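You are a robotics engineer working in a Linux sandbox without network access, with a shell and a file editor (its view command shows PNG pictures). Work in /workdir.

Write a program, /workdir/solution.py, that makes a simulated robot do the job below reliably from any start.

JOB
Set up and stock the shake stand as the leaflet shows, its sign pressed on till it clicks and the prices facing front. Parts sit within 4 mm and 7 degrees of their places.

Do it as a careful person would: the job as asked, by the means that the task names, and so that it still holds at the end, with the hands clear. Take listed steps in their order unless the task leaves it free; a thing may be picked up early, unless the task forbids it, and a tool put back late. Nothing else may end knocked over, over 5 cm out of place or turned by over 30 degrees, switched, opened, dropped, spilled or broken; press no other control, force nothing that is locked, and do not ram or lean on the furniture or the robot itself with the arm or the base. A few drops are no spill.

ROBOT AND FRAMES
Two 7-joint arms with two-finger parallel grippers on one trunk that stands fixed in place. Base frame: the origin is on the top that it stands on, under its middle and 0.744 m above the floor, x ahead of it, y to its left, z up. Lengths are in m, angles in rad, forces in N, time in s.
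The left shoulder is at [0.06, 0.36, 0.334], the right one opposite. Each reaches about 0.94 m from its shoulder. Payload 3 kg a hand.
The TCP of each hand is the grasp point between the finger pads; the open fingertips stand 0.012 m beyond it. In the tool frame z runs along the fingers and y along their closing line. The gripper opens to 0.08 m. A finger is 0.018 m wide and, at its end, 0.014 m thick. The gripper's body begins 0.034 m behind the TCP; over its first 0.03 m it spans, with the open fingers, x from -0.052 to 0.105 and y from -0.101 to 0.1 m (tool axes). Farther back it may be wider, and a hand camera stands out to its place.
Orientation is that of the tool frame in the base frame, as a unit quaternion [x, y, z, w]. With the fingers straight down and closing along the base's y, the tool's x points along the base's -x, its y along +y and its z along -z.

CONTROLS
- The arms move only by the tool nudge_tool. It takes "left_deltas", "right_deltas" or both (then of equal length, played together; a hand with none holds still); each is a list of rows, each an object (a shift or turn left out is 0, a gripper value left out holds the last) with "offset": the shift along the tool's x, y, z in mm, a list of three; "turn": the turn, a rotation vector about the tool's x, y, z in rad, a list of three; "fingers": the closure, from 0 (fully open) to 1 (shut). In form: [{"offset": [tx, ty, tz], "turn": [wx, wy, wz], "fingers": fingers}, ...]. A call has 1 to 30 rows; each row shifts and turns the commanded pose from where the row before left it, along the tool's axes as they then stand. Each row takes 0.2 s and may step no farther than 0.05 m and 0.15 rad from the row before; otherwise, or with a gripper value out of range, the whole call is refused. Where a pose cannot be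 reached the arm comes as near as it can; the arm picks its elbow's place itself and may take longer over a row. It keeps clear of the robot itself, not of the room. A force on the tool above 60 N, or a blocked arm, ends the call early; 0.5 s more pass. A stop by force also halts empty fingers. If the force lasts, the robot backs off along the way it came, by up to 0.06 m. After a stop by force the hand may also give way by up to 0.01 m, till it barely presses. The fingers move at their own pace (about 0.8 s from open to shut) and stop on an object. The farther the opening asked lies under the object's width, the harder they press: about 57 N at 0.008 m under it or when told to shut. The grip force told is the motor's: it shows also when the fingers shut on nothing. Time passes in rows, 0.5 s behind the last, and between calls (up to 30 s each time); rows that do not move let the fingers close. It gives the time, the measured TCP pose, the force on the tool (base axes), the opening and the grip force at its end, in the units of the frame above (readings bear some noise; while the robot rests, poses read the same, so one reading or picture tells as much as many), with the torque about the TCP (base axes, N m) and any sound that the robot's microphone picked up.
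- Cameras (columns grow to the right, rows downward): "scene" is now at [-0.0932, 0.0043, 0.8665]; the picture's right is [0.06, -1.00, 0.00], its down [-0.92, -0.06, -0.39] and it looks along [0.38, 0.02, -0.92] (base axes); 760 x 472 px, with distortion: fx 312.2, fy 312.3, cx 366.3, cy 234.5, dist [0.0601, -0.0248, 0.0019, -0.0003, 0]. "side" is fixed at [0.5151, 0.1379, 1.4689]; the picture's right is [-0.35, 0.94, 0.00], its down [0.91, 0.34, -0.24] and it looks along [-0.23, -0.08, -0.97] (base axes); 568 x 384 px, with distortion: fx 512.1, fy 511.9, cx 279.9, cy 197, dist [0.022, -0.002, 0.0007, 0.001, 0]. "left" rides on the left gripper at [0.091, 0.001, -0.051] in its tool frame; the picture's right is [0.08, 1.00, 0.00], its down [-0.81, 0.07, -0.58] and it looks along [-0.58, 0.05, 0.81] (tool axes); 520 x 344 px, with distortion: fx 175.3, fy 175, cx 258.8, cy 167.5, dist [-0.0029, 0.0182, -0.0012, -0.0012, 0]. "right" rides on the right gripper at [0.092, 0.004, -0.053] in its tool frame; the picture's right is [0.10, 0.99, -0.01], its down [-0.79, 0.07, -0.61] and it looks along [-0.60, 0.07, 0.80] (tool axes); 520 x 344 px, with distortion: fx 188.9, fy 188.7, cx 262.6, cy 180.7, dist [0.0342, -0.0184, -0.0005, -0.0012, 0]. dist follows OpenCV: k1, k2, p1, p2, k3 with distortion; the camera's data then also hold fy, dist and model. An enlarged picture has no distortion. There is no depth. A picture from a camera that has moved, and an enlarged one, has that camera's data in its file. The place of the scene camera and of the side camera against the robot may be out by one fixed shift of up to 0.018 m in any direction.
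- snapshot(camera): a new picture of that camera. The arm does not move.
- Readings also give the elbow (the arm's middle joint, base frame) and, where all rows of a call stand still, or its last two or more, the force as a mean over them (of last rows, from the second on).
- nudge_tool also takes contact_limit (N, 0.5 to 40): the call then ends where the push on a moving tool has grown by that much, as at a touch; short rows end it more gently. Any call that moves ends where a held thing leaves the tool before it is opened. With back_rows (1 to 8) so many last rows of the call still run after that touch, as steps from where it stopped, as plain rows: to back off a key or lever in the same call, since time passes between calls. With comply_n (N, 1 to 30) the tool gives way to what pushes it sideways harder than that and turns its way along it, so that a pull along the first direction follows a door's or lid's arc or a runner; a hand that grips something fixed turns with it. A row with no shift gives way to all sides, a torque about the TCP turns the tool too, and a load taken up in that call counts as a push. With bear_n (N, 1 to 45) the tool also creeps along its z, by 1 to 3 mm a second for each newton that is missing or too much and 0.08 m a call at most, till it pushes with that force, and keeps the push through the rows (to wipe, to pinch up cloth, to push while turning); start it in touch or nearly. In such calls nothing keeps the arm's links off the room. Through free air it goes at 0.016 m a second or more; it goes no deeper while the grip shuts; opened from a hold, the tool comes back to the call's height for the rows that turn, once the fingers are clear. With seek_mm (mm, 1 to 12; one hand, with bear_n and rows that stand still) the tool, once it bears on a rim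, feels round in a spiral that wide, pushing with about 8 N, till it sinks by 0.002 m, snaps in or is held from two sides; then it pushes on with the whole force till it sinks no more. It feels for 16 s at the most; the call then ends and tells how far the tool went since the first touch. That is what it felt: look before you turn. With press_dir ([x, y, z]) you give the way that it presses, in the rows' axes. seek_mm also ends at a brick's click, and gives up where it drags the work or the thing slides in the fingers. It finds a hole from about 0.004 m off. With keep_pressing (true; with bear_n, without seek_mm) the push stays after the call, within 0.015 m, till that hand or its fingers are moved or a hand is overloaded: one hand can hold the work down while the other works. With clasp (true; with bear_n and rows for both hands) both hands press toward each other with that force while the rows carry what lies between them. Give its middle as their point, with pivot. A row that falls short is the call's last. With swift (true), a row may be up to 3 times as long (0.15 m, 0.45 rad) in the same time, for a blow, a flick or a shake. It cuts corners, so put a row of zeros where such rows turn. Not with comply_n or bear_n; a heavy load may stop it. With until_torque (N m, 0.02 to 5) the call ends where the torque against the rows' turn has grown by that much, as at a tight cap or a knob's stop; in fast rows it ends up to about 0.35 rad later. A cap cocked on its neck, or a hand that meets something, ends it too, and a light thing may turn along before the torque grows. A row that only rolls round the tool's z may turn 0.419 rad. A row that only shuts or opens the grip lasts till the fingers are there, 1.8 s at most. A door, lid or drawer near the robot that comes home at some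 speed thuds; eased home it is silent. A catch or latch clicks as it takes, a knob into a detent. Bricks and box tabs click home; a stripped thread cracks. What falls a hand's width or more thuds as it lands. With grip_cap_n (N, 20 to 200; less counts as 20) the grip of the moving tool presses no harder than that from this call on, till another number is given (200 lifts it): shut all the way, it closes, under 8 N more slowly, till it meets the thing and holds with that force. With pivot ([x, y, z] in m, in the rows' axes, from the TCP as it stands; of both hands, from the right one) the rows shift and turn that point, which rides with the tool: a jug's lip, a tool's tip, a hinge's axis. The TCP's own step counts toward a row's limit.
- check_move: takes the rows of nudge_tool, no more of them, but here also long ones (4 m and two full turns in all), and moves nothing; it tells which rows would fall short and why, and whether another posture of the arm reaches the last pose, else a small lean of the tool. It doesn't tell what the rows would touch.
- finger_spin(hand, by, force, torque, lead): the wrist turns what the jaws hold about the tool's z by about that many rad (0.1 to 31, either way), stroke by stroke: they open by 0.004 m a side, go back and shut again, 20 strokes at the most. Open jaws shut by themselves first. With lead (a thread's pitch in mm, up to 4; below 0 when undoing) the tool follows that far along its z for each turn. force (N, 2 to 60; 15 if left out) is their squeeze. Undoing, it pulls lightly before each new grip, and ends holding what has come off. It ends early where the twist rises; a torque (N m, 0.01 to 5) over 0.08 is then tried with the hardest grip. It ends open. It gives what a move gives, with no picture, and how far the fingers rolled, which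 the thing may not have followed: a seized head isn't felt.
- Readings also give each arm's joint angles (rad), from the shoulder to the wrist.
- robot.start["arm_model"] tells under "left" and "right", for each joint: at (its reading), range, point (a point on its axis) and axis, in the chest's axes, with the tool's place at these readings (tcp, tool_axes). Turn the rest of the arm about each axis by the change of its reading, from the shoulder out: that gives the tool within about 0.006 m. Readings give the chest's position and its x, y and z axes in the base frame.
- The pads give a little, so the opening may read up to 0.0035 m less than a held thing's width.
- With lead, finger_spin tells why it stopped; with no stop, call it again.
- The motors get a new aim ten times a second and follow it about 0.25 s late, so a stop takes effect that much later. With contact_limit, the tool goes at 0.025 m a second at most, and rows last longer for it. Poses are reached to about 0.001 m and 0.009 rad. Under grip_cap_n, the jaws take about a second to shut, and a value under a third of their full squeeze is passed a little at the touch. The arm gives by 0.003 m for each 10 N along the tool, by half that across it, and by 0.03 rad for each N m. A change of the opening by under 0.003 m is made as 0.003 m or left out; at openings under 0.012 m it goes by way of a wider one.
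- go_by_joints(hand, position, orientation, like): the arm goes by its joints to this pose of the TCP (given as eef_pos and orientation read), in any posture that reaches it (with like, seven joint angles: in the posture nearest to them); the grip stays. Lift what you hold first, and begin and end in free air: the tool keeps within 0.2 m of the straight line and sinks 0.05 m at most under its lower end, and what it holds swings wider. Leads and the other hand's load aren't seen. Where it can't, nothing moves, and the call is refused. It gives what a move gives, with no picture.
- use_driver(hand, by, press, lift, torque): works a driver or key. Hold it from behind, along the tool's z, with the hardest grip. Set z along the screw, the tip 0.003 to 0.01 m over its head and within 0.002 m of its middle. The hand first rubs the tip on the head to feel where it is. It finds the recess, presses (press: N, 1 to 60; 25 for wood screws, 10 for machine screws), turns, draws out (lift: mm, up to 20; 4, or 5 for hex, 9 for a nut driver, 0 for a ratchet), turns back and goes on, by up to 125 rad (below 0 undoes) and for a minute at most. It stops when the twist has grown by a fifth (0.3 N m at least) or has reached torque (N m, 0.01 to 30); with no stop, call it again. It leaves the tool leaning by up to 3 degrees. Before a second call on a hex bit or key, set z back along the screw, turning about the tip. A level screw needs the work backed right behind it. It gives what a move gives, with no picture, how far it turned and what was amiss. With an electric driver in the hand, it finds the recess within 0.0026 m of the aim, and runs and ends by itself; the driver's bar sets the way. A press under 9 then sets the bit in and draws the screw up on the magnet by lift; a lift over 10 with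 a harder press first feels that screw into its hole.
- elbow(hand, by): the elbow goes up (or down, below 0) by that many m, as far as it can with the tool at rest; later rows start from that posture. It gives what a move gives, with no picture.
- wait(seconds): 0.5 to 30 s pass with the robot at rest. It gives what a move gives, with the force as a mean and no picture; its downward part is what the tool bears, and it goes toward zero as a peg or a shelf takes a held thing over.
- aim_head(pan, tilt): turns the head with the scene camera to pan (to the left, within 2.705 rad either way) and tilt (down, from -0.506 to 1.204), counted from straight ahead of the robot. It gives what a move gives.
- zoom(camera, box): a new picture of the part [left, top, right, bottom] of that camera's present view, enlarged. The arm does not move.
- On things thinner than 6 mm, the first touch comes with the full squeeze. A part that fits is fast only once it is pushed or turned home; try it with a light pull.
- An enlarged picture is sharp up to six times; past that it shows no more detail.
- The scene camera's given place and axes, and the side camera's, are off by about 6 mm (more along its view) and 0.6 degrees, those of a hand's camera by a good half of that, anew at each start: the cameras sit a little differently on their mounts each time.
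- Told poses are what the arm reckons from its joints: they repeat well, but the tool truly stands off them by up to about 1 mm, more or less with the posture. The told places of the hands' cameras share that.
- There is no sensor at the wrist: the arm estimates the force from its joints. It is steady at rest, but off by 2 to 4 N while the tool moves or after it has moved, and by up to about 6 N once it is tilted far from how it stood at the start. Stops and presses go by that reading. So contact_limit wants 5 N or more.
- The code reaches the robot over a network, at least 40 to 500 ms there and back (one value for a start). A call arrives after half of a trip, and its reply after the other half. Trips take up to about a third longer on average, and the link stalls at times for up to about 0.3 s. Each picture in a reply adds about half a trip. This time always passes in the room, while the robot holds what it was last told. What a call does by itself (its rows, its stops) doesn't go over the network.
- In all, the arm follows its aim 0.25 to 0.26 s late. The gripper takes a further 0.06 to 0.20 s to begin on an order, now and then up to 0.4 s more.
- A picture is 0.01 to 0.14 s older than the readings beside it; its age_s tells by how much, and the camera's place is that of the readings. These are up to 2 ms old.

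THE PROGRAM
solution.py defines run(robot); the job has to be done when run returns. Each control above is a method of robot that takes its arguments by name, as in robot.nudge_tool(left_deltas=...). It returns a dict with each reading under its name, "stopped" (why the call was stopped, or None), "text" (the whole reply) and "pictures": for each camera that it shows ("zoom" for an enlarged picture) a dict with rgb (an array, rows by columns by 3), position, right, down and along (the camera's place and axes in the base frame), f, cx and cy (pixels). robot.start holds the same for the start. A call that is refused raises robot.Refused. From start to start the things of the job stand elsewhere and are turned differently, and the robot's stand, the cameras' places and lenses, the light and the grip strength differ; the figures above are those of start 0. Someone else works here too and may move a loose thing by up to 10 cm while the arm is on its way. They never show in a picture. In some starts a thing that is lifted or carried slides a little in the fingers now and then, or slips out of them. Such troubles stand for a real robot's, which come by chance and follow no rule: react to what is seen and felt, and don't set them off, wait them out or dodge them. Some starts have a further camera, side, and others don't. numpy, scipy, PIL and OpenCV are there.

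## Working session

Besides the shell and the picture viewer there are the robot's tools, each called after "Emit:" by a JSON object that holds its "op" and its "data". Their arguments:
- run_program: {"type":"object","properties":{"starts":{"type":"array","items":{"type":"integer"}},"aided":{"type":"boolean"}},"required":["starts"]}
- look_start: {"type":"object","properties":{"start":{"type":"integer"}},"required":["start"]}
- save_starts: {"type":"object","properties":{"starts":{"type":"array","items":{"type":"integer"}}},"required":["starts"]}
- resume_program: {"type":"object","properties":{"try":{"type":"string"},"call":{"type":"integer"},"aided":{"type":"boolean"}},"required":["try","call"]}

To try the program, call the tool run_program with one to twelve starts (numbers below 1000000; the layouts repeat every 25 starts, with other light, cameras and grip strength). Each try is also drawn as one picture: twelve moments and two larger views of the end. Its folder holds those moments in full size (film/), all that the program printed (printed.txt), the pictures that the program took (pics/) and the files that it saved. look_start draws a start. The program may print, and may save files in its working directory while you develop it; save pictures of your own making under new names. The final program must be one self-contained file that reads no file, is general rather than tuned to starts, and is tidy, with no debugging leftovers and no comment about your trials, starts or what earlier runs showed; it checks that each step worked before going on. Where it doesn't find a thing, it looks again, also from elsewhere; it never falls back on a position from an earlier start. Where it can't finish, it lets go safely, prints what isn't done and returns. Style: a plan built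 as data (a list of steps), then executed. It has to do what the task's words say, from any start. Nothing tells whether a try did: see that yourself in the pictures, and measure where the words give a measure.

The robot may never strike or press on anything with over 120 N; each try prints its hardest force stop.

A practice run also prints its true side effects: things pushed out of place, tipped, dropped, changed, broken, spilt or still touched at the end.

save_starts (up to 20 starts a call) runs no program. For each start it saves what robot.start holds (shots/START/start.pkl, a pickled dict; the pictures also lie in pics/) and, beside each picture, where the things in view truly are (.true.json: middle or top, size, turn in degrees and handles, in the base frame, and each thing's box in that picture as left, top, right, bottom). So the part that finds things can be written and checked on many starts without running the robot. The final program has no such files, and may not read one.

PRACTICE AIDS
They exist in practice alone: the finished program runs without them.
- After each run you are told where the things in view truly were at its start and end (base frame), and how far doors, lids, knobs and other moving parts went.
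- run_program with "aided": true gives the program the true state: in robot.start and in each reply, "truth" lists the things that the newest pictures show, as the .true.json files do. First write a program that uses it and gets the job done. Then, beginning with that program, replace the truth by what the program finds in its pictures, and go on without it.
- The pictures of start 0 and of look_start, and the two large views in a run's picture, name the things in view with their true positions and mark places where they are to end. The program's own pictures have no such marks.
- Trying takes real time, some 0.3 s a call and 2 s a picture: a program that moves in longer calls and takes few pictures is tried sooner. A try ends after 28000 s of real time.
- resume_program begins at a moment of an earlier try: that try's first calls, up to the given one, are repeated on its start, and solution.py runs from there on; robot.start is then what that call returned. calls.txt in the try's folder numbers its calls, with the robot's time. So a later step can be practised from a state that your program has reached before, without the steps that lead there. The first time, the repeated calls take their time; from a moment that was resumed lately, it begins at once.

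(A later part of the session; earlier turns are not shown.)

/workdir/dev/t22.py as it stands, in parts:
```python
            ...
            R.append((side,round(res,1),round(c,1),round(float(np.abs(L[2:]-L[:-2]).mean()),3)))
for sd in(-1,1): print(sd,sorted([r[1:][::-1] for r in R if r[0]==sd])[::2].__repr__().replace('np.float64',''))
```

Emit:
{"op": "run_program", "data": {"starts": [19,21,59,54,33,42,403,308,416,412,407,418], "aided": true}}

```text
start 19: the program ran to its end; ended at 1137 s after 611 calls; force stops 1, the hardest at 60 N; side effects: none; picture: runs/038_start19/film.png
truly, at the start (base frame, m): stand base middle [0.358, 0.158, 0.014], turned -86.0 degrees; punched back panel middle [0.408, 0.475, 0.071], turned -77.0 degrees; lane divider middle [0.329, 0.595, 0.025], turned 103.0 degrees; lane divider middle [0.388, 0.332, 0.025], turned 103.0 degrees; price ticket middle [0.305, 0.452, 0.017], turned 103.0 degrees; shake bottle middle [0.185, 0.297, 0.052], turned -106.0 degrees; shake bottle middle [0.317, -0.113, 0.052], turned 59.0 degrees; price ticket middle [0.321, 0.379, 0.017], turned 103.0 degrees; shake bottle middle [0.169, -0.027, 0.052], turned 157.0 degrees; shake bottle middle [0.358, -0.217, 0.052], turned 161.0 degrees; price ticket middle [0.288, 0.525, 0.017], turned 103.0 degrees; shake bottle middle [0.189, 0.088, 0.052], turned -100.0 degrees; shake bottle middle [0.381, -0.041, 0.052], turned -143.0 degrees; header sign middle [0.363, 0.465, 0.025], turned 103.0 degrees; stand leaflet middle [0.539, -0.249, 0.123], turned -97.0 degrees; calculator middle [0.588, 0.542, 0.0], turned -128.0 degrees
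truly, at the end (base frame, m): stand base middle [0.36, 0.128, 0.014], turned -86.0 degrees; punched back panel middle [0.431, 0.133, 0.079], turned -86.0 degrees; lane divider middle [0.365, 0.098, 0.033], turned -86.0 degrees; lane divider middle [0.36, 0.158, 0.033], turned 94.0 degrees; price ticket middle [0.283, 0.183, 0.025], turned -86.0 degrees; shake bottle middle [0.33, 0.186, 0.066], turned 138.0 degrees; shake bottle middle [0.384, 0.19, 0.066], turned 123.0 degrees; price ticket middle [0.289, 0.124, 0.025], turned -86.0 degrees; shake bottle middle [0.388, 0.129, 0.066], turned -139.0 degrees; shake bottle middle [0.337, 0.126, 0.066], turned -165.0 degrees; price ticket middle [0.293, 0.063, 0.025], turned -85.0 degrees; shake bottle middle [0.339, 0.066, 0.066], turned -125.0 degrees; shake bottle middle [0.396, 0.069, 0.066], turned -79.0 degrees; header sign middle [0.431, 0.133, 0.173], turned 94.0 degrees; purple-collared spray head middle [0.42, 0.859, 0.089], turned -97.0 degrees; orange-collared spray head middle [0.489, 0.851, 0.089], turned -97.0 degrees
truly, parts that move: stapler arm turns from 0 (shut) to 9 (open) degrees: -0 at the start, -0 to -0 on the way, -0 at the end
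put in the back middle bottle: the bottle is not in its place
put in the front left bottle: the bottle has been moved
The stand is set up and stocked.
VERDICT worst 3.6 back right bottle [2.7, 2.4, -0.5] 0 0

start 21: the program ran to its end; ended at 1148 s after 513 calls; force stops 0; side effects: none; picture: runs/038_start21/film.png
truly, at the start (base frame, m): stand base middle [0.24, -0.214, 0.019], turned 87.0 degrees; punched back panel middle [0.503, 0.02, 0.072], turned -115.0 degrees; lane divider middle [0.513, 0.155, 0.029], turned 65.0 degrees; lane divider middle [0.407, -0.074, 0.029], turned 65.0 degrees; price ticket middle [0.413, 0.062, 0.021], turned 65.0 degrees; shake bottle middle [0.362, -0.48, 0.054], turned 86.0 degrees; shake bottle middle [0.423, -0.582, 0.054], turned 162.0 degrees; price ticket middle [0.384, -0.002, 0.021], turned 65.0 degrees; shake bottle middle [0.281, -0.488, 0.054], turned 9.0 degrees; shake bottle middle [0.173, -0.674, 0.054], turned 1.0 degrees; price ticket middle [0.443, 0.126, 0.021], turned 65.0 degrees; shake bottle middle [0.275, -0.679, 0.054], turned 83.0 degrees; shake bottle middle [0.429, -0.379, 0.054], turned 117.0 degrees; header sign middle [0.464, 0.038, 0.029], turned 65.0 degrees; stand leaflet middle [0.61, -0.552, 0.136], turned -95.0 degrees; slotted block middle [0.46, 0.04, 0.005], turned -115.0 degrees
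truly, at the end (base frame, m): stand base middle [0.24, -0.214, 0.019], turned 87.0 degrees; punched back panel middle [0.174, -0.209, 0.079], turned -94.0 degrees; lane divider middle [0.24, -0.186, 0.036], turned 87.0 degrees; lane divider middle [0.237, -0.241, 0.036], turned 87.0 degrees; price ticket middle [0.305, -0.275, 0.029], turned 87.0 degrees; shake bottle middle [0.209, -0.269, 0.067], turned 52.0 degrees; shake bottle middle [0.261, -0.271, 0.067], turned -141.0 degrees; price ticket middle [0.308, -0.218, 0.029], turned 86.0 degrees; shake bottle middle [0.212, -0.213, 0.067], turned 5.0 degrees; shake bottle middle [0.264, -0.216, 0.067], turned -147.0 degrees; price ticket middle [0.311, -0.161, 0.029], turned 87.0 degrees; shake bottle middle [0.216, -0.156, 0.067], turned 142.0 degrees; shake bottle middle [0.267, -0.159, 0.067], turned -158.0 degrees; header sign middle [0.174, -0.209, 0.168], turned 87.0 degrees; yellow trigger middle [0.349, 0.535, 0.142], turned to -0.0 degrees (shut 0.0, open 20.0); yellow-collared spray head middle [0.347, 0.506, 0.095], turned -93.0 degrees
truly, parts that move: yellow trigger turns from 0 (shut) to 20 (open) degrees: -0 at the start, -0 to -0 on the way, -0 at the end; stapler arm turns from 0 (shut) to 9 (open) degrees: -0 at the start, -0 to -0 on the way, -0 at the end; blue trigger turns from 0 (shut) to 20 (open) degrees: -0 at the start, -0 to -0 on the way, -0 at the end
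put in the front middle bottle: the right arm was stopped: stopped (right hand): the held thing left the tool; the commanded pose is now the measured one
The stand is set up and stocked.
VERDICT worst 1.8

start 59: the program ran to its end; ended at 1105 s after 483 calls; force stops 0; side effects: none; picture: runs/038_start59/film.png
truly, at the start (base frame, m): stand base middle [0.281, 0.098, 0.014], turned -125.0 degrees; punched back panel middle [0.355, 0.39, 0.069], turned -89.0 degrees; lane divider middle [0.304, 0.52, 0.025], turned 91.0 degrees; lane divider middle [0.308, 0.258, 0.025], turned 91.0 degrees; price ticket middle [0.253, 0.388, 0.017], turned 91.0 degrees; shake bottle middle [0.352, -0.11, 0.051], turned -148.0 degrees; shake bottle middle [0.269, -0.128, 0.051], turned -152.0 degrees; price ticket middle [0.254, 0.316, 0.017], turned 91.0 degrees; shake bottle middle [0.13, -0.077, 0.051], turned 160.0 degrees; shake bottle middle [0.35, -0.226, 0.051], turned 82.0 degrees; price ticket middle [0.252, 0.461, 0.017], turned 91.0 degrees; shake bottle middle [0.448, -0.262, 0.051], turned 92.0 degrees; shake bottle middle [0.353, -0.378, 0.051], turned -115.0 degrees; header sign middle [0.311, 0.389, 0.025], turned 91.0 degrees; stand leaflet middle [0.609, -0.272, 0.126], turned -92.0 degrees
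truly, at the end (base frame, m): stand base middle [0.341, 0.068, 0.014], turned -125.0 degrees; punched back panel middle [0.398, 0.028, 0.077], turned 55.0 degrees; lane divider middle [0.327, 0.042, 0.033], turned 55.0 degrees; lane divider middle [0.36, 0.091, 0.033], turned -124.0 degrees; price ticket middle [0.317, 0.156, 0.025], turned -125.0 degrees; shake bottle middle [0.353, 0.13, 0.065], turned -93.0 degrees; shake bottle middle [0.4, 0.098, 0.065], turned -127.0 degrees; price ticket middle [0.284, 0.108, 0.025], turned -125.0 degrees; shake bottle middle [0.322, 0.083, 0.065], turned -145.0 degrees; shake bottle middle [0.363, 0.052, 0.065], turned 107.0 degrees; price ticket middle [0.25, 0.059, 0.025], turned -125.0 degrees; shake bottle middle [0.331, 0.005, 0.065], turned 117.0 degrees; shake bottle middle [0.289, 0.035, 0.065], turned -146.0 degrees; header sign middle [0.398, 0.028, 0.168], turned -125.0 degrees; purple-collared spray head middle [0.371, 0.816, 0.09], turned -90.0 degrees; orange-collared spray head middle [0.441, 0.816, 0.09], turned -90.0 degrees
truly, parts that move: stapler arm turns from 0 (shut) to 9 (open) degrees: -0 at the start, -0 to -0 on the way, -0 at the end
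The stand is set up and stocked.
VERDICT worst 3.2 front left bottle [0.0, -3.2, 0.1] 0 0

start 54: the program ran to its end; ended at 1435 s after 750 calls; force stops 0; side effects: none; picture: runs/038_start54/film.png
truly, at the start (base frame, m): stand base middle [0.184, 0.041, 0.017], turned -91.0 degrees; punched back panel middle [0.309, 0.353, 0.075], turned -106.0 degrees; lane divider middle [0.298, 0.499, 0.028], turned 74.0 degrees; lane divider middle [0.221, 0.236, 0.028], turned 74.0 degrees; price ticket middle [0.206, 0.383, 0.02], turned 74.0 degrees; shake bottle middle [0.459, 0.138, 0.056], turned 89.0 degrees; shake bottle middle [0.326, -0.208, 0.056], turned 3.0 degrees; price ticket middle [0.184, 0.31, 0.02], turned 74.0 degrees; shake bottle middle [0.104, -0.137, 0.056], turned 63.0 degrees; shake bottle middle [0.425, -0.206, 0.056], turned 102.0 degrees; price ticket middle [0.227, 0.456, 0.02], turned 74.0 degrees; shake bottle middle [0.465, -0.065, 0.056], turned -67.0 degrees; shake bottle middle [0.381, 0.052, 0.056], turned -124.0 degrees; header sign middle [0.264, 0.366, 0.028], turned 74.0 degrees; stand leaflet middle [0.631, -0.23, 0.136], turned -89.0 degrees
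truly, at the end (base frame, m): stand base middle [0.286, 0.039, 0.017], turned -92.0 degrees; punched back panel middle [0.358, 0.036, 0.083], turned 88.0 degrees; lane divider middle [0.287, 0.008, 0.036], turned 88.0 degrees; lane divider middle [0.289, 0.07, 0.036], turned -92.0 degrees; price ticket middle [0.215, 0.104, 0.028], turned -92.0 degrees; shake bottle middle [0.318, 0.099, 0.07], turned -64.0 degrees; shake bottle middle [0.266, 0.101, 0.07], turned -179.0 degrees; price ticket middle [0.213, 0.043, 0.028], turned -93.0 degrees; shake bottle middle [0.262, 0.039, 0.07], turned 91.0 degrees; shake bottle middle [0.317, 0.038, 0.07], turned 131.0 degrees; price ticket middle [0.21, -0.019, 0.028], turned -92.0 degrees; shake bottle middle [0.315, -0.024, 0.07], turned 51.0 degrees; shake bottle middle [0.26, -0.023, 0.07], turned 84.0 degrees; header sign middle [0.358, 0.036, 0.178], turned 88.0 degrees; orange-collared spray head middle [0.424, 0.834, 0.092], turned -89.0 degrees; blue-collared spray head middle [0.493, 0.836, 0.092], turned -89.0 degrees
truly, parts that move: stapler arm turns from 0 (shut) to 9 (open) degrees: -0 at the start, -0 to -0 on the way, -0 at the end
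see that the hands can get at the base: the base did not come along
put in the back right bottle: the bottle slipped out of the fingers
put in the back right bottle: the left arm was stopped: stopped (left hand): the held thing left the tool; the commanded pose is now the measured one
put in the right ticket: the left arm was stopped: stopped (left hand): the held thing left the tool; the commanded pose is now the measured one
The stand is set up and stocked.
VERDICT worst 2.7

start 33: the program ran to its end; ended at 1532 s after 789 calls; force stops 0; side effects: none; picture: runs/038_start33/film.png
truly, at the start (base frame, m): stand base middle [0.372, 0.088, 0.018], turned 111.0 degrees; punched back panel middle [0.322, 0.372, 0.073], turned -89.0 degrees; lane divider middle [0.271, 0.501, 0.029], turned 91.0 degrees; lane divider middle [0.274, 0.241, 0.029], turned 91.0 degrees; price ticket middle [0.22, 0.37, 0.021], turned 91.0 degrees; shake bottle middle [0.081, 0.077, 0.055], turned -60.0 degrees; shake bottle middle [0.216, -0.263, 0.055], turned -36.0 degrees; price ticket middle [0.221, 0.298, 0.021], turned -89.0 degrees; shake bottle middle [0.348, -0.151, 0.055], turned -172.0 degrees; shake bottle middle [0.319, -0.232, 0.055], turned -75.0 degrees; price ticket middle [0.219, 0.443, 0.021], turned 91.0 degrees; shake bottle middle [0.181, -0.121, 0.055], turned 11.0 degrees; shake bottle middle [0.198, 0.155, 0.055], turned 77.0 degrees; header sign middle [0.277, 0.371, 0.029], turned 91.0 degrees; stand leaflet middle [0.629, -0.128, 0.134], turned -84.0 degrees; calculator middle [0.537, 0.636, 0.005], turned -88.0 degrees
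truly, at the end (base frame, m): stand base middle [0.342, 0.088, 0.018], turned 111.0 degrees; punched back panel middle [0.278, 0.062, 0.081], turned -69.0 degrees; lane divider middle [0.33, 0.114, 0.036], turned -69.0 degrees; lane divider middle [0.35, 0.06, 0.036], turned 111.0 degrees; price ticket middle [0.427, 0.058, 0.029], turned 111.0 degrees; shake bottle middle [0.383, 0.042, 0.068], turned -127.0 degrees; shake bottle middle [0.337, 0.024, 0.068], turned -74.0 degrees; price ticket middle [0.406, 0.112, 0.029], turned 111.0 degrees; shake bottle middle [0.316, 0.077, 0.068], turned 179.0 degrees; shake bottle middle [0.365, 0.095, 0.068], turned -114.0 degrees; price ticket middle [0.386, 0.167, 0.029], turned 111.0 degrees; shake bottle middle [0.343, 0.151, 0.068], turned 62.0 degrees; shake bottle middle [0.293, 0.131, 0.068], turned 34.0 degrees; header sign middle [0.278, 0.062, 0.171], turned -69.0 degrees
truly, parts that move: stapler arm turns from 0 (shut) to 9 (open) degrees: -0 at the start, -0 to -0 on the way, -0 at the end
see that the hands can get at the base: the bottle slipped out of the fingers
put in the middle ticket: the left arm was stopped: stopped (left hand): the held thing left the tool; the commanded pose is now the measured one
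put in the left ticket: the ticket slipped out of the fingers
The stand is set up and stocked.
VERDICT worst 1.8

start 42: the program ran to its end; ended at 1289 s after 625 calls; force stops 0; side effects: none; picture: runs/038_start42/film.png
truly, at the start (base frame, m): stand base middle [0.423, 0.079, 0.016], turned 88.0 degrees; punched back panel middle [0.398, 0.379, 0.077], turned -119.0 degrees; lane divider middle [0.421, 0.531, 0.028], turned 61.0 degrees; lane divider middle [0.281, 0.279, 0.028], turned 61.0 degrees; price ticket middle [0.3, 0.434, 0.019], turned 61.0 degrees; shake bottle middle [0.345, -0.24, 0.057], turned 9.0 degrees; shake bottle middle [0.103, 0.127, 0.057], turned 26.0 degrees; price ticket middle [0.261, 0.364, 0.019], turned 61.0 degrees; shake bottle middle [0.28, -0.09, 0.057], turned -156.0 degrees; shake bottle middle [0.231, -0.249, 0.057], turned -133.0 degrees; price ticket middle [0.339, 0.504, 0.019], turned 61.0 degrees; shake bottle middle [0.383, -0.092, 0.057], turned 154.0 degrees; shake bottle middle [0.183, -0.03, 0.057], turned -105.0 degrees; header sign middle [0.356, 0.403, 0.028], turned 61.0 degrees; stand leaflet middle [0.619, -0.192, 0.122], turned -93.0 degrees; calculator middle [0.605, 0.573, 0.0], turned -111.0 degrees
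truly, at the end (base frame, m): stand base middle [0.334, 0.08, 0.016], turned 88.0 degrees; punched back panel middle [0.259, 0.083, 0.086], turned 88.0 degrees; lane divider middle [0.331, 0.048, 0.037], turned -92.0 degrees; lane divider middle [0.333, 0.112, 0.037], turned 88.0 degrees; price ticket middle [0.409, 0.012, 0.028], turned 87.0 degrees; shake bottle middle [0.357, 0.014, 0.072], turned -65.0 degrees; shake bottle middle [0.299, 0.016, 0.072], turned 25.0 degrees; price ticket middle [0.411, 0.076, 0.028], turned 88.0 degrees; shake bottle middle [0.301, 0.081, 0.072], turned -128.0 degrees; shake bottle middle [0.362, 0.078, 0.072], turned 164.0 degrees; price ticket middle [0.413, 0.142, 0.028], turned 88.0 degrees; shake bottle middle [0.304, 0.145, 0.072], turned 148.0 degrees; shake bottle middle [0.362, 0.143, 0.072], turned -107.0 degrees; header sign middle [0.259, 0.083, 0.186], turned 88.0 degrees; jerky box middle [0.322, -0.693, 0.032], turned 11.0 degrees; blue-collared spray head middle [0.56, 0.877, 0.09], turned -93.0 degrees
truly, parts that move: stapler arm turns from 0 (shut) to 9 (open) degrees: -0 at the start, -0 to -0 on the way, -0 at the end
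put in the front left bottle: the bottle slipped out of the fingers
put in the front left bottle: the right arm was stopped: stopped (right hand): the held thing left the tool; the commanded pose is now the measured one
The stand is set up and stocked.
VERDICT worst 2.1

start 403: the program ran to its end; ended at 884 s after 482 calls; force stops 0; side effects: none; picture: runs/038_start403/film.png
truly, at the start (base frame, m): stand base middle [0.4, 0.125, 0.015], turned 0.0 degrees; punched back panel middle [0.375, 0.404, 0.071], turned -87.0 degrees; lane divider middle [0.317, 0.535, 0.026], turned 93.0 degrees; lane divider middle [0.332, 0.268, 0.026], turned 93.0 degrees; price ticket middle [0.27, 0.398, 0.018], turned 93.0 degrees; shake bottle middle [0.398, -0.167, 0.053], turned 34.0 degrees; shake bottle middle [0.221, -0.007, 0.053], turned -12.0 degrees; price ticket middle [0.274, 0.324, 0.018], turned 93.0 degrees; shake bottle middle [0.099, -0.167, 0.053], turned 17.0 degrees; shake bottle middle [0.205, -0.259, 0.053], turned 100.0 degrees; price ticket middle [0.266, 0.472, 0.018], turned 93.0 degrees; shake bottle middle [0.314, -0.051, 0.053], turned 154.0 degrees; shake bottle middle [0.361, -0.289, 0.053], turned 79.0 degrees; header sign middle [0.329, 0.402, 0.026], turned 93.0 degrees; stand leaflet middle [0.628, -0.252, 0.135], turned -91.0 degrees; stapler arm middle [0.637, -0.639, 0.034], turned to -0.0 degrees (shut 0.0, open 9.0)
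truly, at the end (base frame, m): stand base middle [0.374, 0.067, 0.015], turned 0.0 degrees; punched back panel middle [0.375, 0.136, 0.079], turned 180.0 degrees; lane divider middle [0.344, 0.07, 0.034], turned 0.0 degrees; lane divider middle [0.403, 0.069, 0.034], turned 0.0 degrees; price ticket middle [0.313, -0.004, 0.026], turned -1.0 degrees; shake bottle middle [0.316, 0.099, 0.066], turned 153.0 degrees; shake bottle middle [0.315, 0.045, 0.066], turned -12.0 degrees; price ticket middle [0.372, -0.005, 0.026], turned -1.0 degrees; shake bottle middle [0.374, 0.098, 0.066], turned -104.0 degrees; shake bottle middle [0.373, 0.043, 0.066], turned 9.0 degrees; price ticket middle [0.433, -0.005, 0.026], turned 0.0 degrees; shake bottle middle [0.434, 0.044, 0.066], turned -177.0 degrees; shake bottle middle [0.434, 0.094, 0.066], turned -132.0 degrees; header sign middle [0.375, 0.136, 0.172], turned 180.0 degrees; yellow-collared spray head middle [0.36, 0.813, 0.09], turned -92.0 degrees; purple-collared spray head middle [0.43, 0.81, 0.09], turned -92.0 degrees
truly, parts that move: stapler arm turns from 0 (shut) to 9 (open) degrees: -0 at the start, -0 to -0 on the way, -0 at the end
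The stand is set up and stocked.
VERDICT worst 2.5

start 308: the program ran to its end; ended at 1068 s after 495 calls; force stops 0; side effects: none; picture: runs/038_start308/film.png
truly, at the start (base frame, m): stand base middle [0.372, 0.088, 0.018], turned 111.0 degrees; punched back panel middle [0.322, 0.372, 0.073], turned -89.0 degrees; lane divider middle [0.271, 0.501, 0.029], turned 91.0 degrees; lane divider middle [0.274, 0.241, 0.029], turned 91.0 degrees; price ticket middle [0.22, 0.37, 0.021], turned 91.0 degrees; shake bottle middle [0.081, 0.077, 0.055], turned -60.0 degrees; shake bottle middle [0.216, -0.263, 0.055], turned -36.0 degrees; price ticket middle [0.221, 0.298, 0.021], turned -89.0 degrees; shake bottle middle [0.348, -0.151, 0.055], turned -172.0 degrees; shake bottle middle [0.319, -0.232, 0.055], turned -75.0 degrees; price ticket middle [0.219, 0.443, 0.021], turned 91.0 degrees; shake bottle middle [0.181, -0.121, 0.055], turned 11.0 degrees; shake bottle middle [0.198, 0.155, 0.055], turned 77.0 degrees; header sign middle [0.277, 0.371, 0.029], turned 91.0 degrees; stand leaflet middle [0.629, -0.128, 0.134], turned -84.0 degrees
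truly, at the end (base frame, m): stand base middle [0.372, 0.088, 0.018], turned 111.0 degrees; punched back panel middle [0.309, 0.063, 0.081], turned -69.0 degrees; lane divider middle [0.36, 0.113, 0.036], turned -69.0 degrees; lane divider middle [0.38, 0.059, 0.036], turned 111.0 degrees; price ticket middle [0.457, 0.058, 0.029], turned 111.0 degrees; shake bottle middle [0.415, 0.042, 0.068], turned -128.0 degrees; shake bottle middle [0.368, 0.024, 0.068], turned -74.0 degrees; price ticket middle [0.436, 0.111, 0.029], turned 111.0 degrees; shake bottle middle [0.345, 0.079, 0.068], turned 179.0 degrees; shake bottle middle [0.392, 0.097, 0.068], turned -54.0 degrees; price ticket middle [0.416, 0.167, 0.029], turned 111.0 degrees; shake bottle middle [0.324, 0.131, 0.068], turned 32.0 degrees; shake bottle middle [0.372, 0.149, 0.068], turned 128.0 degrees; header sign middle [0.309, 0.063, 0.171], turned 111.0 degrees
truly, parts that move: stapler arm turns from 0 (shut) to 9 (open) degrees: -0 at the start, -0 to -0 on the way, -0 at the end
The stand is set up and stocked.
VERDICT worst 2.1

start 416: the program ran to its end; ended at 882 s after 502 calls; force stops 0; side effects: none; picture: runs/038_start416/film.png
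truly, at the start (base frame, m): stand base middle [0.214, 0.109, 0.018], turned -127.0 degrees; punched back panel middle [0.433, 0.439, 0.076], turned -81.0 degrees; lane divider middle [0.36, 0.567, 0.029], turned 99.0 degrees; lane divider middle [0.403, 0.295, 0.029], turned 99.0 degrees; price ticket middle [0.326, 0.422, 0.021], turned 99.0 degrees; shake bottle middle [0.515, 0.071, 0.056], turned -89.0 degrees; shake bottle middle [0.437, 0.04, 0.056], turned 157.0 degrees; price ticket middle [0.338, 0.347, 0.021], turned 99.0 degrees; shake bottle middle [0.349, -0.155, 0.056], turned -162.0 degrees; shake bottle middle [0.359, -0.285, 0.056], turned 10.0 degrees; price ticket middle [0.314, 0.498, 0.021], turned 99.0 degrees; shake bottle middle [0.413, -0.168, 0.056], turned 105.0 degrees; shake bottle middle [0.284, -0.093, 0.056], turned -139.0 degrees; header sign middle [0.387, 0.432, 0.029], turned 99.0 degrees; stand leaflet middle [0.575, -0.257, 0.126], turned -91.0 degrees; slotted block middle [0.382, 0.431, 0.002], turned -81.0 degrees
truly, at the end (base frame, m): stand base middle [0.303, 0.028, 0.018], turned -127.0 degrees; punched back panel middle [0.362, -0.015, 0.084], turned -127.0 degrees; lane divider middle [0.288, 0.001, 0.037], turned 53.0 degrees; lane divider middle [0.325, 0.05, 0.037], turned 53.0 degrees; price ticket middle [0.281, 0.121, 0.029], turned -127.0 degrees; shake bottle middle [0.322, 0.09, 0.071], turned -96.0 degrees; shake bottle middle [0.366, 0.058, 0.071], turned -178.0 degrees; price ticket middle [0.245, 0.073, 0.029], turned -127.0 degrees; shake bottle middle [0.328, 0.01, 0.071], turned -110.0 degrees; shake bottle middle [0.285, 0.042, 0.071], turned 63.0 degrees; price ticket middle [0.208, 0.022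, 0.029], turned -127.0 degrees; shake bottle middle [0.25, -0.007, 0.071], turned 128.0 degrees; shake bottle middle [0.29, -0.038, 0.071], turned -116.0 degrees; header sign middle [0.362, -0.015, 0.18], turned 53.0 degrees; orange-collared spray head middle [0.456, 0.841, 0.092], turned -93.0 degrees; blue-collared spray head middle [0.526, 0.837, 0.092], turned -93.0 degrees
truly, parts that move: stapler arm turns from 0 (shut) to 9 (open) degrees: -0 at the start, -0 to -0 on the way, -0 at the end
The stand is set up and stocked.
VERDICT worst 2.6

start 412: the program ran to its end; ended at 3149 s after 1067 calls; force stops 1, the hardest at 60 N; side effects: none; picture: runs/038_start412/film.png
truly, at the start (base frame, m): stand base middle [0.161, 0.12, 0.022], turned -95.0 degrees; punched back panel middle [0.446, 0.28, 0.083], turned -93.0 degrees; lane divider middle [0.4, 0.426, 0.034], turned 87.0 degrees; lane divider middle [0.385, 0.14, 0.034], turned 87.0 degrees; price ticket middle [0.334, 0.286, 0.025], turned 87.0 degrees; shake bottle middle [0.304, -0.222, 0.063], turned -122.0 degrees; shake bottle middle [0.198, -0.186, 0.063], turned -119.0 degrees; price ticket middle [0.33, 0.206, 0.025], turned 87.0 degrees; shake bottle middle [0.479, -0.208, 0.063], turned 56.0 degrees; shake bottle middle [0.445, -0.018, 0.063], turned -24.0 degrees; price ticket middle [0.338, 0.365, 0.025], turned 87.0 degrees; shake bottle middle [0.246, -0.317, 0.063], turned -35.0 degrees; shake bottle middle [0.352, 0.032, 0.063], turned 138.0 degrees; header sign middle [0.398, 0.283, 0.034], turned 87.0 degrees; stand leaflet middle [0.63, -0.257, 0.123], turned -89.0 degrees; slotted block middle [0.392, 0.283, 0.006], turned -93.0 degrees
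truly, at the end (base frame, m): stand base middle [0.3, 0.0, 0.022], turned -95.0 degrees; punched back panel middle [0.376, -0.006, 0.091], turned -95.0 degrees; lane divider middle [0.306, 0.032, 0.042], turned 85.0 degrees; lane divider middle [0.3, -0.032, 0.042], turned 85.0 degrees; price ticket middle [0.229, 0.071, 0.034], turned -95.0 degrees; shake bottle middle [0.339, 0.061, 0.077], turned -37.0 degrees; shake bottle middle [0.28, 0.066, 0.077], turned 109.0 degrees; price ticket middle [0.224, 0.007, 0.034], turned -95.0 degrees; shake bottle middle [0.334, -0.002, 0.077], turned 145.0 degrees; shake bottle middle [0.275, 0.002, 0.077], turned 152.0 degrees; price ticket middle [0.218, -0.058, 0.034], turned -95.0 degrees; shake bottle middle [0.27, -0.06, 0.077], turned 107.0 degrees; shake bottle middle [0.327, -0.066, 0.077], turned -137.0 degrees; header sign middle [0.376, -0.006, 0.191], turned 85.0 degrees; yellow-collared spray head middle [0.28, 0.803, 0.096], turned -88.0 degrees; purple-collared spray head middle [0.35, 0.806, 0.096], turned -88.0 degrees
truly, parts that move: stapler arm turns from 0 (shut) to 9 (open) degrees: -0 at the start, -0 to -0 on the way, -0 at the end
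see that the hands can get at the base: the base did not come along
put in the front middle bottle: the right arm was stopped: stopped (right hand): the held thing left the tool; the commanded pose is now the measured one
put in the right ticket: the left arm was stopped: stopped (left hand): the held thing left the tool; the commanded pose is now the measured one
put in the right ticket: the ticket cannot be set down as it is held
The stand is set up and stocked.
VERDICT worst 2.7

start 407: the program ran to its end; ended at 1171 s after 537 calls; force stops 1, the hardest at 135 N; side effects: none; picture: runs/038_start407/film.png
truly, at the start (base frame, m): stand base middle [0.289, 0.181, 0.022], turned -88.0 degrees; punched back panel middle [0.294, 0.527, 0.082], turned -82.0 degrees; lane divider middle [0.22, 0.66, 0.034], turned 98.0 degrees; lane divider middle [0.261, 0.377, 0.034], turned 98.0 degrees; price ticket middle [0.183, 0.511, 0.025], turned 98.0 degrees; shake bottle middle [0.305, 0.023, 0.062], turned -52.0 degrees; shake bottle middle [0.446, 0.091, 0.062], turned 79.0 degrees; price ticket middle [0.194, 0.432, 0.025], turned 98.0 degrees; shake bottle middle [0.32, -0.081, 0.062], turned 157.0 degrees; shake bottle middle [0.364, -0.182, 0.062], turned -142.0 degrees; price ticket middle [0.172, 0.589, 0.025], turned 98.0 degrees; shake bottle middle [0.24, -0.186, 0.062], turned -66.0 degrees; shake bottle middle [0.162, 0.077, 0.062], turned -128.0 degrees; header sign middle [0.246, 0.52, 0.034], turned 98.0 degrees; yellow-collared spray head middle [0.205, 0.896, 0.096], turned -86.0 degrees; yellow trigger middle [0.203, 0.925, 0.142], turned to -0.0 degrees (shut 0.0, open 20.0)
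truly, at the end (base frame, m): stand base middle [0.41, 0.211, 0.022], turned -88.0 degrees; punched back panel middle [0.485, 0.214, 0.091], turned -88.0 degrees; lane divider middle [0.411, 0.243, 0.042], turned 92.0 degrees; lane divider middle [0.414, 0.18, 0.042], turned -88.0 degrees; price ticket middle [0.33, 0.271, 0.034], turned -88.0 degrees; shake bottle middle [0.441, 0.276, 0.077], turned -50.0 degrees; shake bottle middle [0.383, 0.274, 0.077], turned -129.0 degrees; price ticket middle [0.333, 0.209, 0.034], turned -88.0 degrees; shake bottle middle [0.443, 0.213, 0.077], turned -141.0 degrees; shake bottle middle [0.384, 0.21, 0.077], turned -110.0 degrees; price ticket middle [0.337, 0.145, 0.034], turned -88.0 degrees; shake bottle middle [0.389, 0.148, 0.077], turned -34.0 degrees; shake bottle middle [0.443, 0.15, 0.077], turned -95.0 degrees; header sign middle [0.485, 0.214, 0.19], turned -88.0 degrees; yellow-collared spray head middle [0.205, 0.896, 0.096], turned -86.0 degrees; yellow trigger middle [0.203, 0.925, 0.142], turned to -0.0 degrees (shut 0.0, open 20.0)
truly, parts that move: yellow trigger turns from 0 (shut) to 20 (open) degrees: -0 at the start, -0 to -0 on the way, -0 at the end; stapler arm turns from 0 (shut) to 9 (open) degrees: -0 at the start, -0 to -0 on the way, -0 at the end
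The stand is set up and stocked.
VERDICT worst 2.4

start 418: the program ran to its end; ended at 1075 s after 647 calls; force stops 0; side effects: none; picture: runs/038_start418/film.png
truly, at the start (base frame, m): stand base middle [0.173, -0.133, 0.021], turned 13.0 degrees; punched back panel middle [0.401, 0.229, 0.076], turned -77.0 degrees; lane divider middle [0.323, 0.345, 0.031], turned 103.0 degrees; lane divider middle [0.383, 0.091, 0.031], turned 103.0 degrees; price ticket middle [0.301, 0.206, 0.024], turned 103.0 degrees; shake bottle middle [0.205, -0.389, 0.058], turned -177.0 degrees; shake bottle middle [0.412, -0.569, 0.058], turned -153.0 degrees; price ticket middle [0.318, 0.136, 0.024], turned 103.0 degrees; shake bottle middle [0.44, -0.142, 0.058], turned 150.0 degrees; shake bottle middle [0.37, -0.443, 0.058], turned -7.0 degrees; price ticket middle [0.285, 0.277, 0.024], turned 103.0 degrees; shake bottle middle [0.448, -0.461, 0.058], turned -128.0 degrees; shake bottle middle [0.405, -0.335, 0.058], turned -165.0 degrees; header sign middle [0.358, 0.219, 0.031], turned 103.0 degrees; stand leaflet middle [0.636, -0.425, 0.133], turned -85.0 degrees; slotted block middle [0.353, 0.218, 0.006], turned -77.0 degrees
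truly, at the end (base frame, m): stand base middle [0.293, -0.074, 0.021], turned 13.0 degrees; punched back panel middle [0.279, -0.007, 0.084], turned -167.0 degrees; lane divider middle [0.323, 0.345, 0.031], turned 103.0 degrees; lane divider middle [0.383, 0.091, 0.031], turned 103.0 degrees; price ticket middle [0.301, 0.206, 0.024], turned 103.0 degrees; shake bottle middle [0.205, -0.389, 0.058], turned -177.0 degrees; shake bottle middle [0.412, -0.569, 0.058], turned -153.0 degrees; price ticket middle [0.317, 0.135, 0.024], turned 103.0 degrees; shake bottle middle [0.521, -0.1, 0.058], turned 151.0 degrees; shake bottle middle [0.37, -0.443, 0.058], turned -7.0 degrees; price ticket middle [0.284, 0.277, 0.024], turned 103.0 degrees; shake bottle middle [0.448, -0.461, 0.058], turned -128.0 degrees; shake bottle middle [0.405, -0.335, 0.058], turned -165.0 degrees; header sign middle [0.279, -0.007, 0.174], turned 13.0 degrees; yellow-collared spray head middle [0.243, 0.633, 0.097], turned -86.0 degrees; purple trigger middle [0.311, 0.666, 0.143], turned to -0.0 degrees (shut 0.0, open 20.0)
truly, parts that move: purple trigger turns from 0 (shut) to 20 (open) degrees: -0 at the start, -0 to -0 on the way, -0 at the end
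press the sign on till it clicks: the sign does not sit in its place
press the sign on till it clicks: the sign does not sit in its place
press the sign on till it clicks: the sign does not sit in its place
press the sign on till it clicks: the sign does not sit in its place
Not done: press the sign on till it clicks; put in the left divider; put in the right divider; put in the back left bottle; put in the back middle bottle; put in the back right bottle; put in the front left bottle; put in the front middle bottle; put in the front right bottle; put in the middle ticket; put in the left ticket; put in the right ticket; check the stand; take the hands clear.
VERDICT worst 297.0 left divider [137.9, -153.6, -8.1] -0 0 right divider [137.9, -95.8, -8.1] -0 0 back left bottle [273.8, -105.4, -12.9] 0 0
```

```bash
cd /workdir; cat /tmp/d1.txt /tmp/d2.txt | sed 's/np.float64//g' | cut -c1-130; for s in 407 19 412; do echo == $s; grep -n "stopped" runs/038_start$s/log.txt | grep -v "touch" | cut -c1-220 | head; done
```

```text
3 ([400.0, 125.0], 0) -> [[-30.0, -60.0]] [([221.0, -7.0], [160.0, 140.0]), ([314.0, -51.0], [260.0, -140.0]), ('left', [35.0, 68.
    p:L1.0 s:L0.9 d:L0.6 d:R1.2 b:L0.9 b:L1.0 b:R0.8 b:L0.9 b:L0.9 b:L0.3 t:L1.8 t:L1.9 t:L1.5
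1 ([378.0, 145.0], -81) -> [] [] 367s
    p:L1.1 s:L0.8 d:R1.1 d:L1.2 b:R0.9 b:L1.0 b:L0.9 b:R0.6 b:R0.3 b:L3.7 t:L3.0 t:L7.5 t:L2.2
5 ([392.0, -178.0], 106) -> [] [] 195s
    p:L0.3 s:L0.4 d:L0.8 d:L0.8 b:R0.2 b:R0.7 b:R0.9 b:R0.6 b:R1.6 b:R0.9 t:R1.8 t:R1.5 t:L1.5
6 ([385.0, 128.0], 139) -> [] [] 49s
    p:L0.3 s:L0.3 d:L0.9 d:L0.9 b:L0.7 b:R0.9 b:L0.9 b:R0.3 b:L0.3 b:L0.8 t:L1.2 t:L1.5 t:L1.1
8 ([372.0, 88.0], 111) -> [[-30.0, -30.0]] [([198.0, 155.0], [500.0, 280.0]), ('left', [-0.0, 65.0], (0.4))] 90s
    p:R1.3 s:L2.0 d:R0.5 d:L1.1 b:R0.9 b:L0.7 b:L0.6 b:L0.7 b:L0.4 b:L0.3 t:L2.9 t:L2.8L2.0 t:L2.2
10 ([321.0, 131.0], 97) -> [] [] 45s
    p:L1.5 s:L1.2 d:L1.0 d:R1.7 b:L1.0 b:L0.9 b:L1.0 b:L1.6 b:R0.4 b:R0.3 t:L1.6 t:L1.7 t:L1.4
11 ([321.0, 10.0], -76) -> [] [] 184s
    p:R3.1 s:R3.9 d:R1.0 d:L1.7 b:L0.7 b:L0.9 b:L0.8 b:L1.3 b:R1.2 b:L0.4 t:L3.2 t:L3.6L2.5 t:L3.0
0 ([211.0, 8.0], 61) -> [] [] 40s
    p:R1.9 s:L1.7 d:R0.8 d:L1.4 b:L0.5 b:L0.8 b:L0.9 b:R5.7 b:L0.9 b:R1.5 t:L2.0 t:L2.2 t:L1.9
2 ([374.0, 146.0], -8) -> [] [] 31s
    p:L0.2 s:L0.2 d:L1.0 d:L1.2 b:R1.0 b:L0.9 b:L0.9 b:R1.6 b:L0.7 b:L0.3 t:L1.4 t:L1.3 t:L1.6
4 ([184.0, 41.0], -91) -> [[120.0, 0.0]] [([381.0, 52.0], [440.0, 280.0]), ('left', [-0.0, 69.0], (0.1))] 81s
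    p:L2.7 s:L2.3 d:R0.5 d:L1.2 b:R0.7 b:L0.9 b:L0.9 b:L0.9 b:L0.5 b:L0.3 t:L4.8 t:L4.3 t:R3.3
7 ([289.0, 181.0], -88) -> [[120.0, 30.0]] [([162.0, 77.0], [300.0, -320.0]), ([305.0, 23.0], [200.0, -60.0]), ([446.0, 91.0], [40
    p:L1.0 s:L0.8 d:L1.1 d:L1.6 b:R0.8 b:L1.0 b:L0.6 b:L1.4 b:L0.4 b:L0.3 t:L3.1L3.4 t:L3.5 t:L2.4
9 ([281.0, 98.0], -125) -> [[60.0, -30.0]] [([352.0, -110.0], [520.0, 200.0]), ('left', [-0.0, 66.0], (0.2))] 48s
    p:R0.9 s:L0.9 d:R0.6 d:L0.9 b:L0.5 b:L0.7 b:L0.8 b:L0.9 b:R0.7 b:L0.6 t:R3.1 t:L6.1 t:L2.2
12 ([160.0, 120.0], -95) -> [[30.0, -120.0], [150.0, -120.0]] [([444.0, -17.0], [400.0, -320.0]), ([351.0, 33.0], [540.0, 60.0]), 
    p:L0.2 s:L0.4 d:L0.9 d:L1.2 b:L0.6 b:L0.9 b:L0.8 b:R1.1 b:L0.9 b:L1.4 t:L2.5 t:R2.1 t:L2.2
13 ([246.0, 145.0], -61) -> [[30.0, 0.0]] [([429.0, 86.0], [500.0, 280.0]), ('left', [37.0, 73.0], (0.5))] 55s
    p:L0.7 s:L1.1 d:R2.9 d:L1.1 b:L2.6 b:R0.6 b:L0.8 b:R1.4 b:R0.4 b:L0.5 t:L3.4 t:L5.5 t:L1.9
14 ([222.0, -1.0], 34) -> [] [] 62s
    p:R2.9 s:R4.1 d:L2.2 d:L1.7 b:L0.7 b:R1.0 b:R0.8 b:L0.4 b:L0.5 b:L0.5 t:R3.4 t:XXX t:XXX
15 ([298.0, 63.0], 121) -> [] [] 56s
    p:L0.4 s:L0.3 d:L1.0 d:L0.6 b:L0.7 b:L0.8 b:R0.7 b:L0.6 b:L0.7 b:L1.0 t:L1.3 t:L1.2 t:L1.3
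16 ([213.0, 109.0], -127) -> [[90.0, -90.0]] [([283.0, -94.0], [180.0, -160.0]), ([347.0, -157.0], [540.0, 200.0]), ([437.0, 38.0]
    p:L0.3 s:L0.9 d:L0.9 d:L0.6 b:L0.5 b:L0.8 b:L0.9 b:L0.3 b:L0.6 b:L0.4 t:L2.5 t:L2.4 t:L2.4
17 ([424.0, 79.0], 88) -> [[-90.0, 0.0]] [([183.0, -30.0], [160.0, -140.0]), ('right', [-0.0, 73.0], (0.2))] 22s
    p:L1.0 s:L1.0 d:L1.3 d:R1.8 b:R0.5 b:L1.1 b:L0.6 b:L0.4 b:L0.8 b:L0.4 t:L2.1 t:L1.2 t:L1.1
18 ([173.0, -133.0], 13) -> [[120.0, 60.0]] [([439.0, -143.0], [520.0, -100.0]), ('left', [88.0, 29.0], (0.5))] 68s
    p:L0.3 s:R0.5 d:L0.6 d:L1.0 b:R1.4 b:R0.7 b:R0.7 b:R2.1 b:L0.3 b:L0.6 t:L1.5 t:R2.8 t:R1.6
19 ([352.0, 153.0], -80) -> [] [] 35s
    p:L0.7 s:L0.7 d:L1.1 d:L1.4 b:R0.5 b:R0.8 b:L0.7 b:R0.9 b:L0.7 b:L0.9 t:L2.7 t:L1.3R3.7 t:L2.1
20 ([527.0, 75.0], 96) -> [[-75.0, 15.0]] [([423.0, -84.0], [400.0, -160.0]), ('left', [-35.0, 67.0], (4.7))] 134s
    p:R0.3 s:R0.5 d:L1.2 d:R1.2 b:L0.8 b:L0.8 b:L0.9 b:L0.4 b:L1.1 b:L1.6 t:L1.9 t:R2.3 t:R2.4
21 ([241.0, -214.0], 87) -> [] [] 35s
    p:L0.7 s:L2.4 d:L1.0 d:L0.8 b:R1.5 b:R1.8 b:R1.0 b:R1.4 b:R1.0 b:R1.1 t:R1.5 t:R1.5 t:L1.5
22 ([282.0, 116.0], 176) -> [[60.0, 0.0]] [([425.0, 30.0], [540.0, 260.0]), ('left', [-88.0, -0.0], (0.1))] 45s
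    p:L0.4 s:L0.3 d:L0.7 d:L1.0 b:L0.4 b:R0.7 b:R0.7 b:L0.9 b:L0.4 b:L0.7 t:L1.6 t:L1.2 t:L1.9
23 ([472.0, -32.0], -162) -> [] [] 24s
    p:R0.7 s:R0.5 d:R1.0 d:L1.8 b:L0.6 b:L1.4 b:L0.7 b:R0.5 b:R0.4 b:R0.5 t:R3.2 t:R1.7 t:R3.4
Traceback (most recent call last):
  File "/workdir/dev/t23.py", line 3, in <module>
    t=time.time();job=job_at(k);sc=job.scene;im0=plan_view(sc,k=450);b=sc.the('base');p0=P(b.pose);r=route_to_better_place(sc,stan
                      ~~~~~~^^^
  File "<string>", line 37, in job_at
AttributeError: 'NoneType' object has no attribute 'scene'
== 407
222:[431|962|1394]    ! nudge_tool stopped in row 7 (left hand): the force on the tool passed its limit at 135 N (the readings are from after the stop) None
== 19
147:[253|475|847]    ! nudge_tool stopped in row 1 (right hand): the force on the tool passed its limit at 60 N (the readings are from after the stop) None
== 412
89:[198|502|934]    ! nudge_tool stopped in row 4 (left hand): the force on the tool passed its limit at 60 N (the readings are from after the stop) None
245:[455|1016|1581]    ! go_by_joints stopped (right hand): the held thing left the tool thud
246:[455|1016|1581] PRINT put in the front middle bottle: the right arm was stopped: stopped (right hand): the held thing left the tool; the commanded pose is now the measured one
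323:[628|1387|1936]    ! go_by_joints stopped (left hand): the held thing left the tool thud
324:[628|1387|1936] PRINT put in the right ticket: the left arm was stopped: stopped (left hand): the held thing left the tool; the commanded pose is now the measured one
```

```bash
cd /workdir; awk '/===== press the sign/,0' runs/038_start418/log.txt | grep -v "fit_support\|measure bottle" | cut -c1-190 | head -40
```

```text
[159|327|745] carry_out ===== press the sign on till it clicks
[159|327|745] sits -> False -
[159|327|749] next_move -> right sign None cost 0.48 grip 0.00 direct
[159|327|749] bring
[166|342|758]   measure rack [34] True 0.91/0.89 moved [0.2, -0.8, 0.0] [0.0, 0.0, -0.1] TRUE [0.2, 0.2, 0.1] yaw -0.1 tilt 0
[167|342|758]   measure sign [35] True 0.94/0.93 moved [0.2, -0.1, -0.1] [0.0, 0.0, 0.2] TRUE [-0.0, -0.5, 0.1] yaw -0.3 tilt 0
[170|348|762] grasp -> 0.0034 0.0039 32.9
[176|356|772]   measure sign [36] True 1.00/1.00 moved [-1.5, -0.0, -0.1] [-0.0, -0.0, -0.1] TRUE [1.5, -0.1, 1.1] yaw 0.1 tilt 0
[177|356|773]   measure base [37] True 0.76/0.70 moved [-0.0, 0.4, 0.0] [0.0, 0.0, 0.1] TRUE [-1.2, 0.8, 0.6] yaw -0.1 tilt 0
[179|362|779]    ! nudge_tool stopped in row 8 (right hand): touch None
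[180|363|781]    ! nudge_tool stopped in row 3 (right hand): touch None
[181|364|782]    ! nudge_tool stopped in row 3 (right hand): touch None
[181|364|782] sink -> True left [0.2, 1.6, 2.9] open 0.0038 F [1.2, -0.1, 1.8]
[186|374|794]    ! nudge_tool  snap
[188|376|796] shift_to -> [-8.2, -4.5, 17.3] [0.41, -0.25, -0.04] [0.2, -0.4, -3.6]
[190|380|799]   measure sign [] False 0.00/0.00 moved [0.0, 0.0, 0.0] [0.0, -0.0, 0.0] TRUE [0.1, -27.4, 71.0] yaw -0.1 tilt 0
[199|388|812]   measure base [39, 41] True 0.94/0.92 moved [-0.4, 0.0, 0.0] [0.0, 0.0, -0.1] TRUE [-0.7, 0.8, 0.6] yaw -0.1 tilt 0
[199|388|813]   measure panel [38, 40] True 0.99/1.00 moved [0.7, 0.4, -0.4] [-0.2, -0.0, -0.0] TRUE [-0.9, -0.2, 1.0] yaw -0.1 tilt 0
[199|388|813]   measure sign [38, 40] True 0.99/0.99 moved [-0.1, 0.2, -0.2] [0.1, -0.0, -0.0] TRUE [-0.9, -0.6, 0.7] yaw -0.1 tilt 0
[199|388|813] sits -> False [1.4, 0.1]
[199|388|814] shove SHOVE sign
[205|401|821]   measure base [42] True 0.80/0.72 moved [0.6, -0.0, 0.0] [0.0, 0.0, 0.0] TRUE [-1.3, 0.8, 0.6] yaw -0.1 tilt 0
[206|401|821]   measure sign [43] True 0.87/0.85 moved [-0.5, -0.3, 0.0] [0.2, 0.0, -0.1] TRUE [-1.0, -0.2, 0.6] yaw -0.0 tilt 0
[209|409|825] grasp -> 0.0038 0.0039 33.0
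[216|420|837] shift_to -> [-5.2, -2.0, 46.1] [0.44, -0.04, -0.02] [0.5, -0.7, -1.0]
[218|425|840]   measure sign [] False 0.00/0.00 moved [0.0, -0.0, 0.0] [0.0, 0.0, 0.0] TRUE [-0.7, 0.5, 0.0] yaw -0.1 tilt 0
[227|434|856]   measure base [45, 47] True 0.95/0.95 moved [-0.5, -0.3, 0.0] [0.0, 0.0, -0.1] TRUE [-0.8, 1.1, 0.6] yaw -0.1 tilt 0
[227|434|857]   measure panel [44, 46] True 0.95/0.93 moved [0.6, 0.2, -0.6] [0.2, -0.0, -0.0] TRUE [0.1, 0.7, 1.2] yaw -0.0 tilt 0
[227|434|857]   measure sign [44, 46] True 0.96/0.96 moved [-0.0, -0.1, -0.2] [0.0, 0.0, -0.0] TRUE [0.1, 1.1, 0.9] yaw -0.0 tilt 0
[227|434|857] sits -> False [1.1, 0.2]
[227|434|859] shove SHOVE sign
[230|438|862]   measure base [48] True 0.81/0.72 moved [0.4, 0.4, 0.0] [0.0, 0.0, 0.1] TRUE [-1.2, 0.7, 0.6] yaw -0.1 tilt 0
[231|438|863]   measure sign [49] True 0.89/0.87 moved [-0.3, 0.2, 0.1] [-0.0, 0.0, -0.0] TRUE [0.1, 0.4, 0.8] yaw -0.1 tilt 0
[234|446|867] grasp -> 0.0038 0.0039 32.9
[241|457|880] shift_to -> [-2.0, -2.3, 42.3] [0.35, 0.32, -0.07] [1.0, -0.4, -1.5]
[243|462|884]   measure sign [] False 0.00/0.00 moved [0.0, 0.0, 0.0] [-0.0, 0.0, 0.0] TRUE [0.4, 0.1, 0.0] yaw -0.1 tilt 0
[252|471|895]   measure base [51, 53] True 0.95/0.92 moved [-0.4, -0.3, 0.0] [0.0, 0.0, -0.1] TRUE [-0.8, 1.0, 0.6] yaw -0.0 tilt 0
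[252|471|896]   measure panel [50, 52] True 0.94/0.93 moved [0.6, 0.1, -0.5] [0.2, -0.0, -0.0] TRUE [0.1, 0.7, 1.1] yaw -0.0 tilt 0
[252|471|896]   measure sign [50, 52] True 0.96/0.96 moved [-0.0, -0.1, -0.2] [0.0, -0.0, -0.0] TRUE [0.1, 1.0, 0.7] yaw -0.0 tilt 0
[252|471|896] sits -> False [1.1, 0.2]
```

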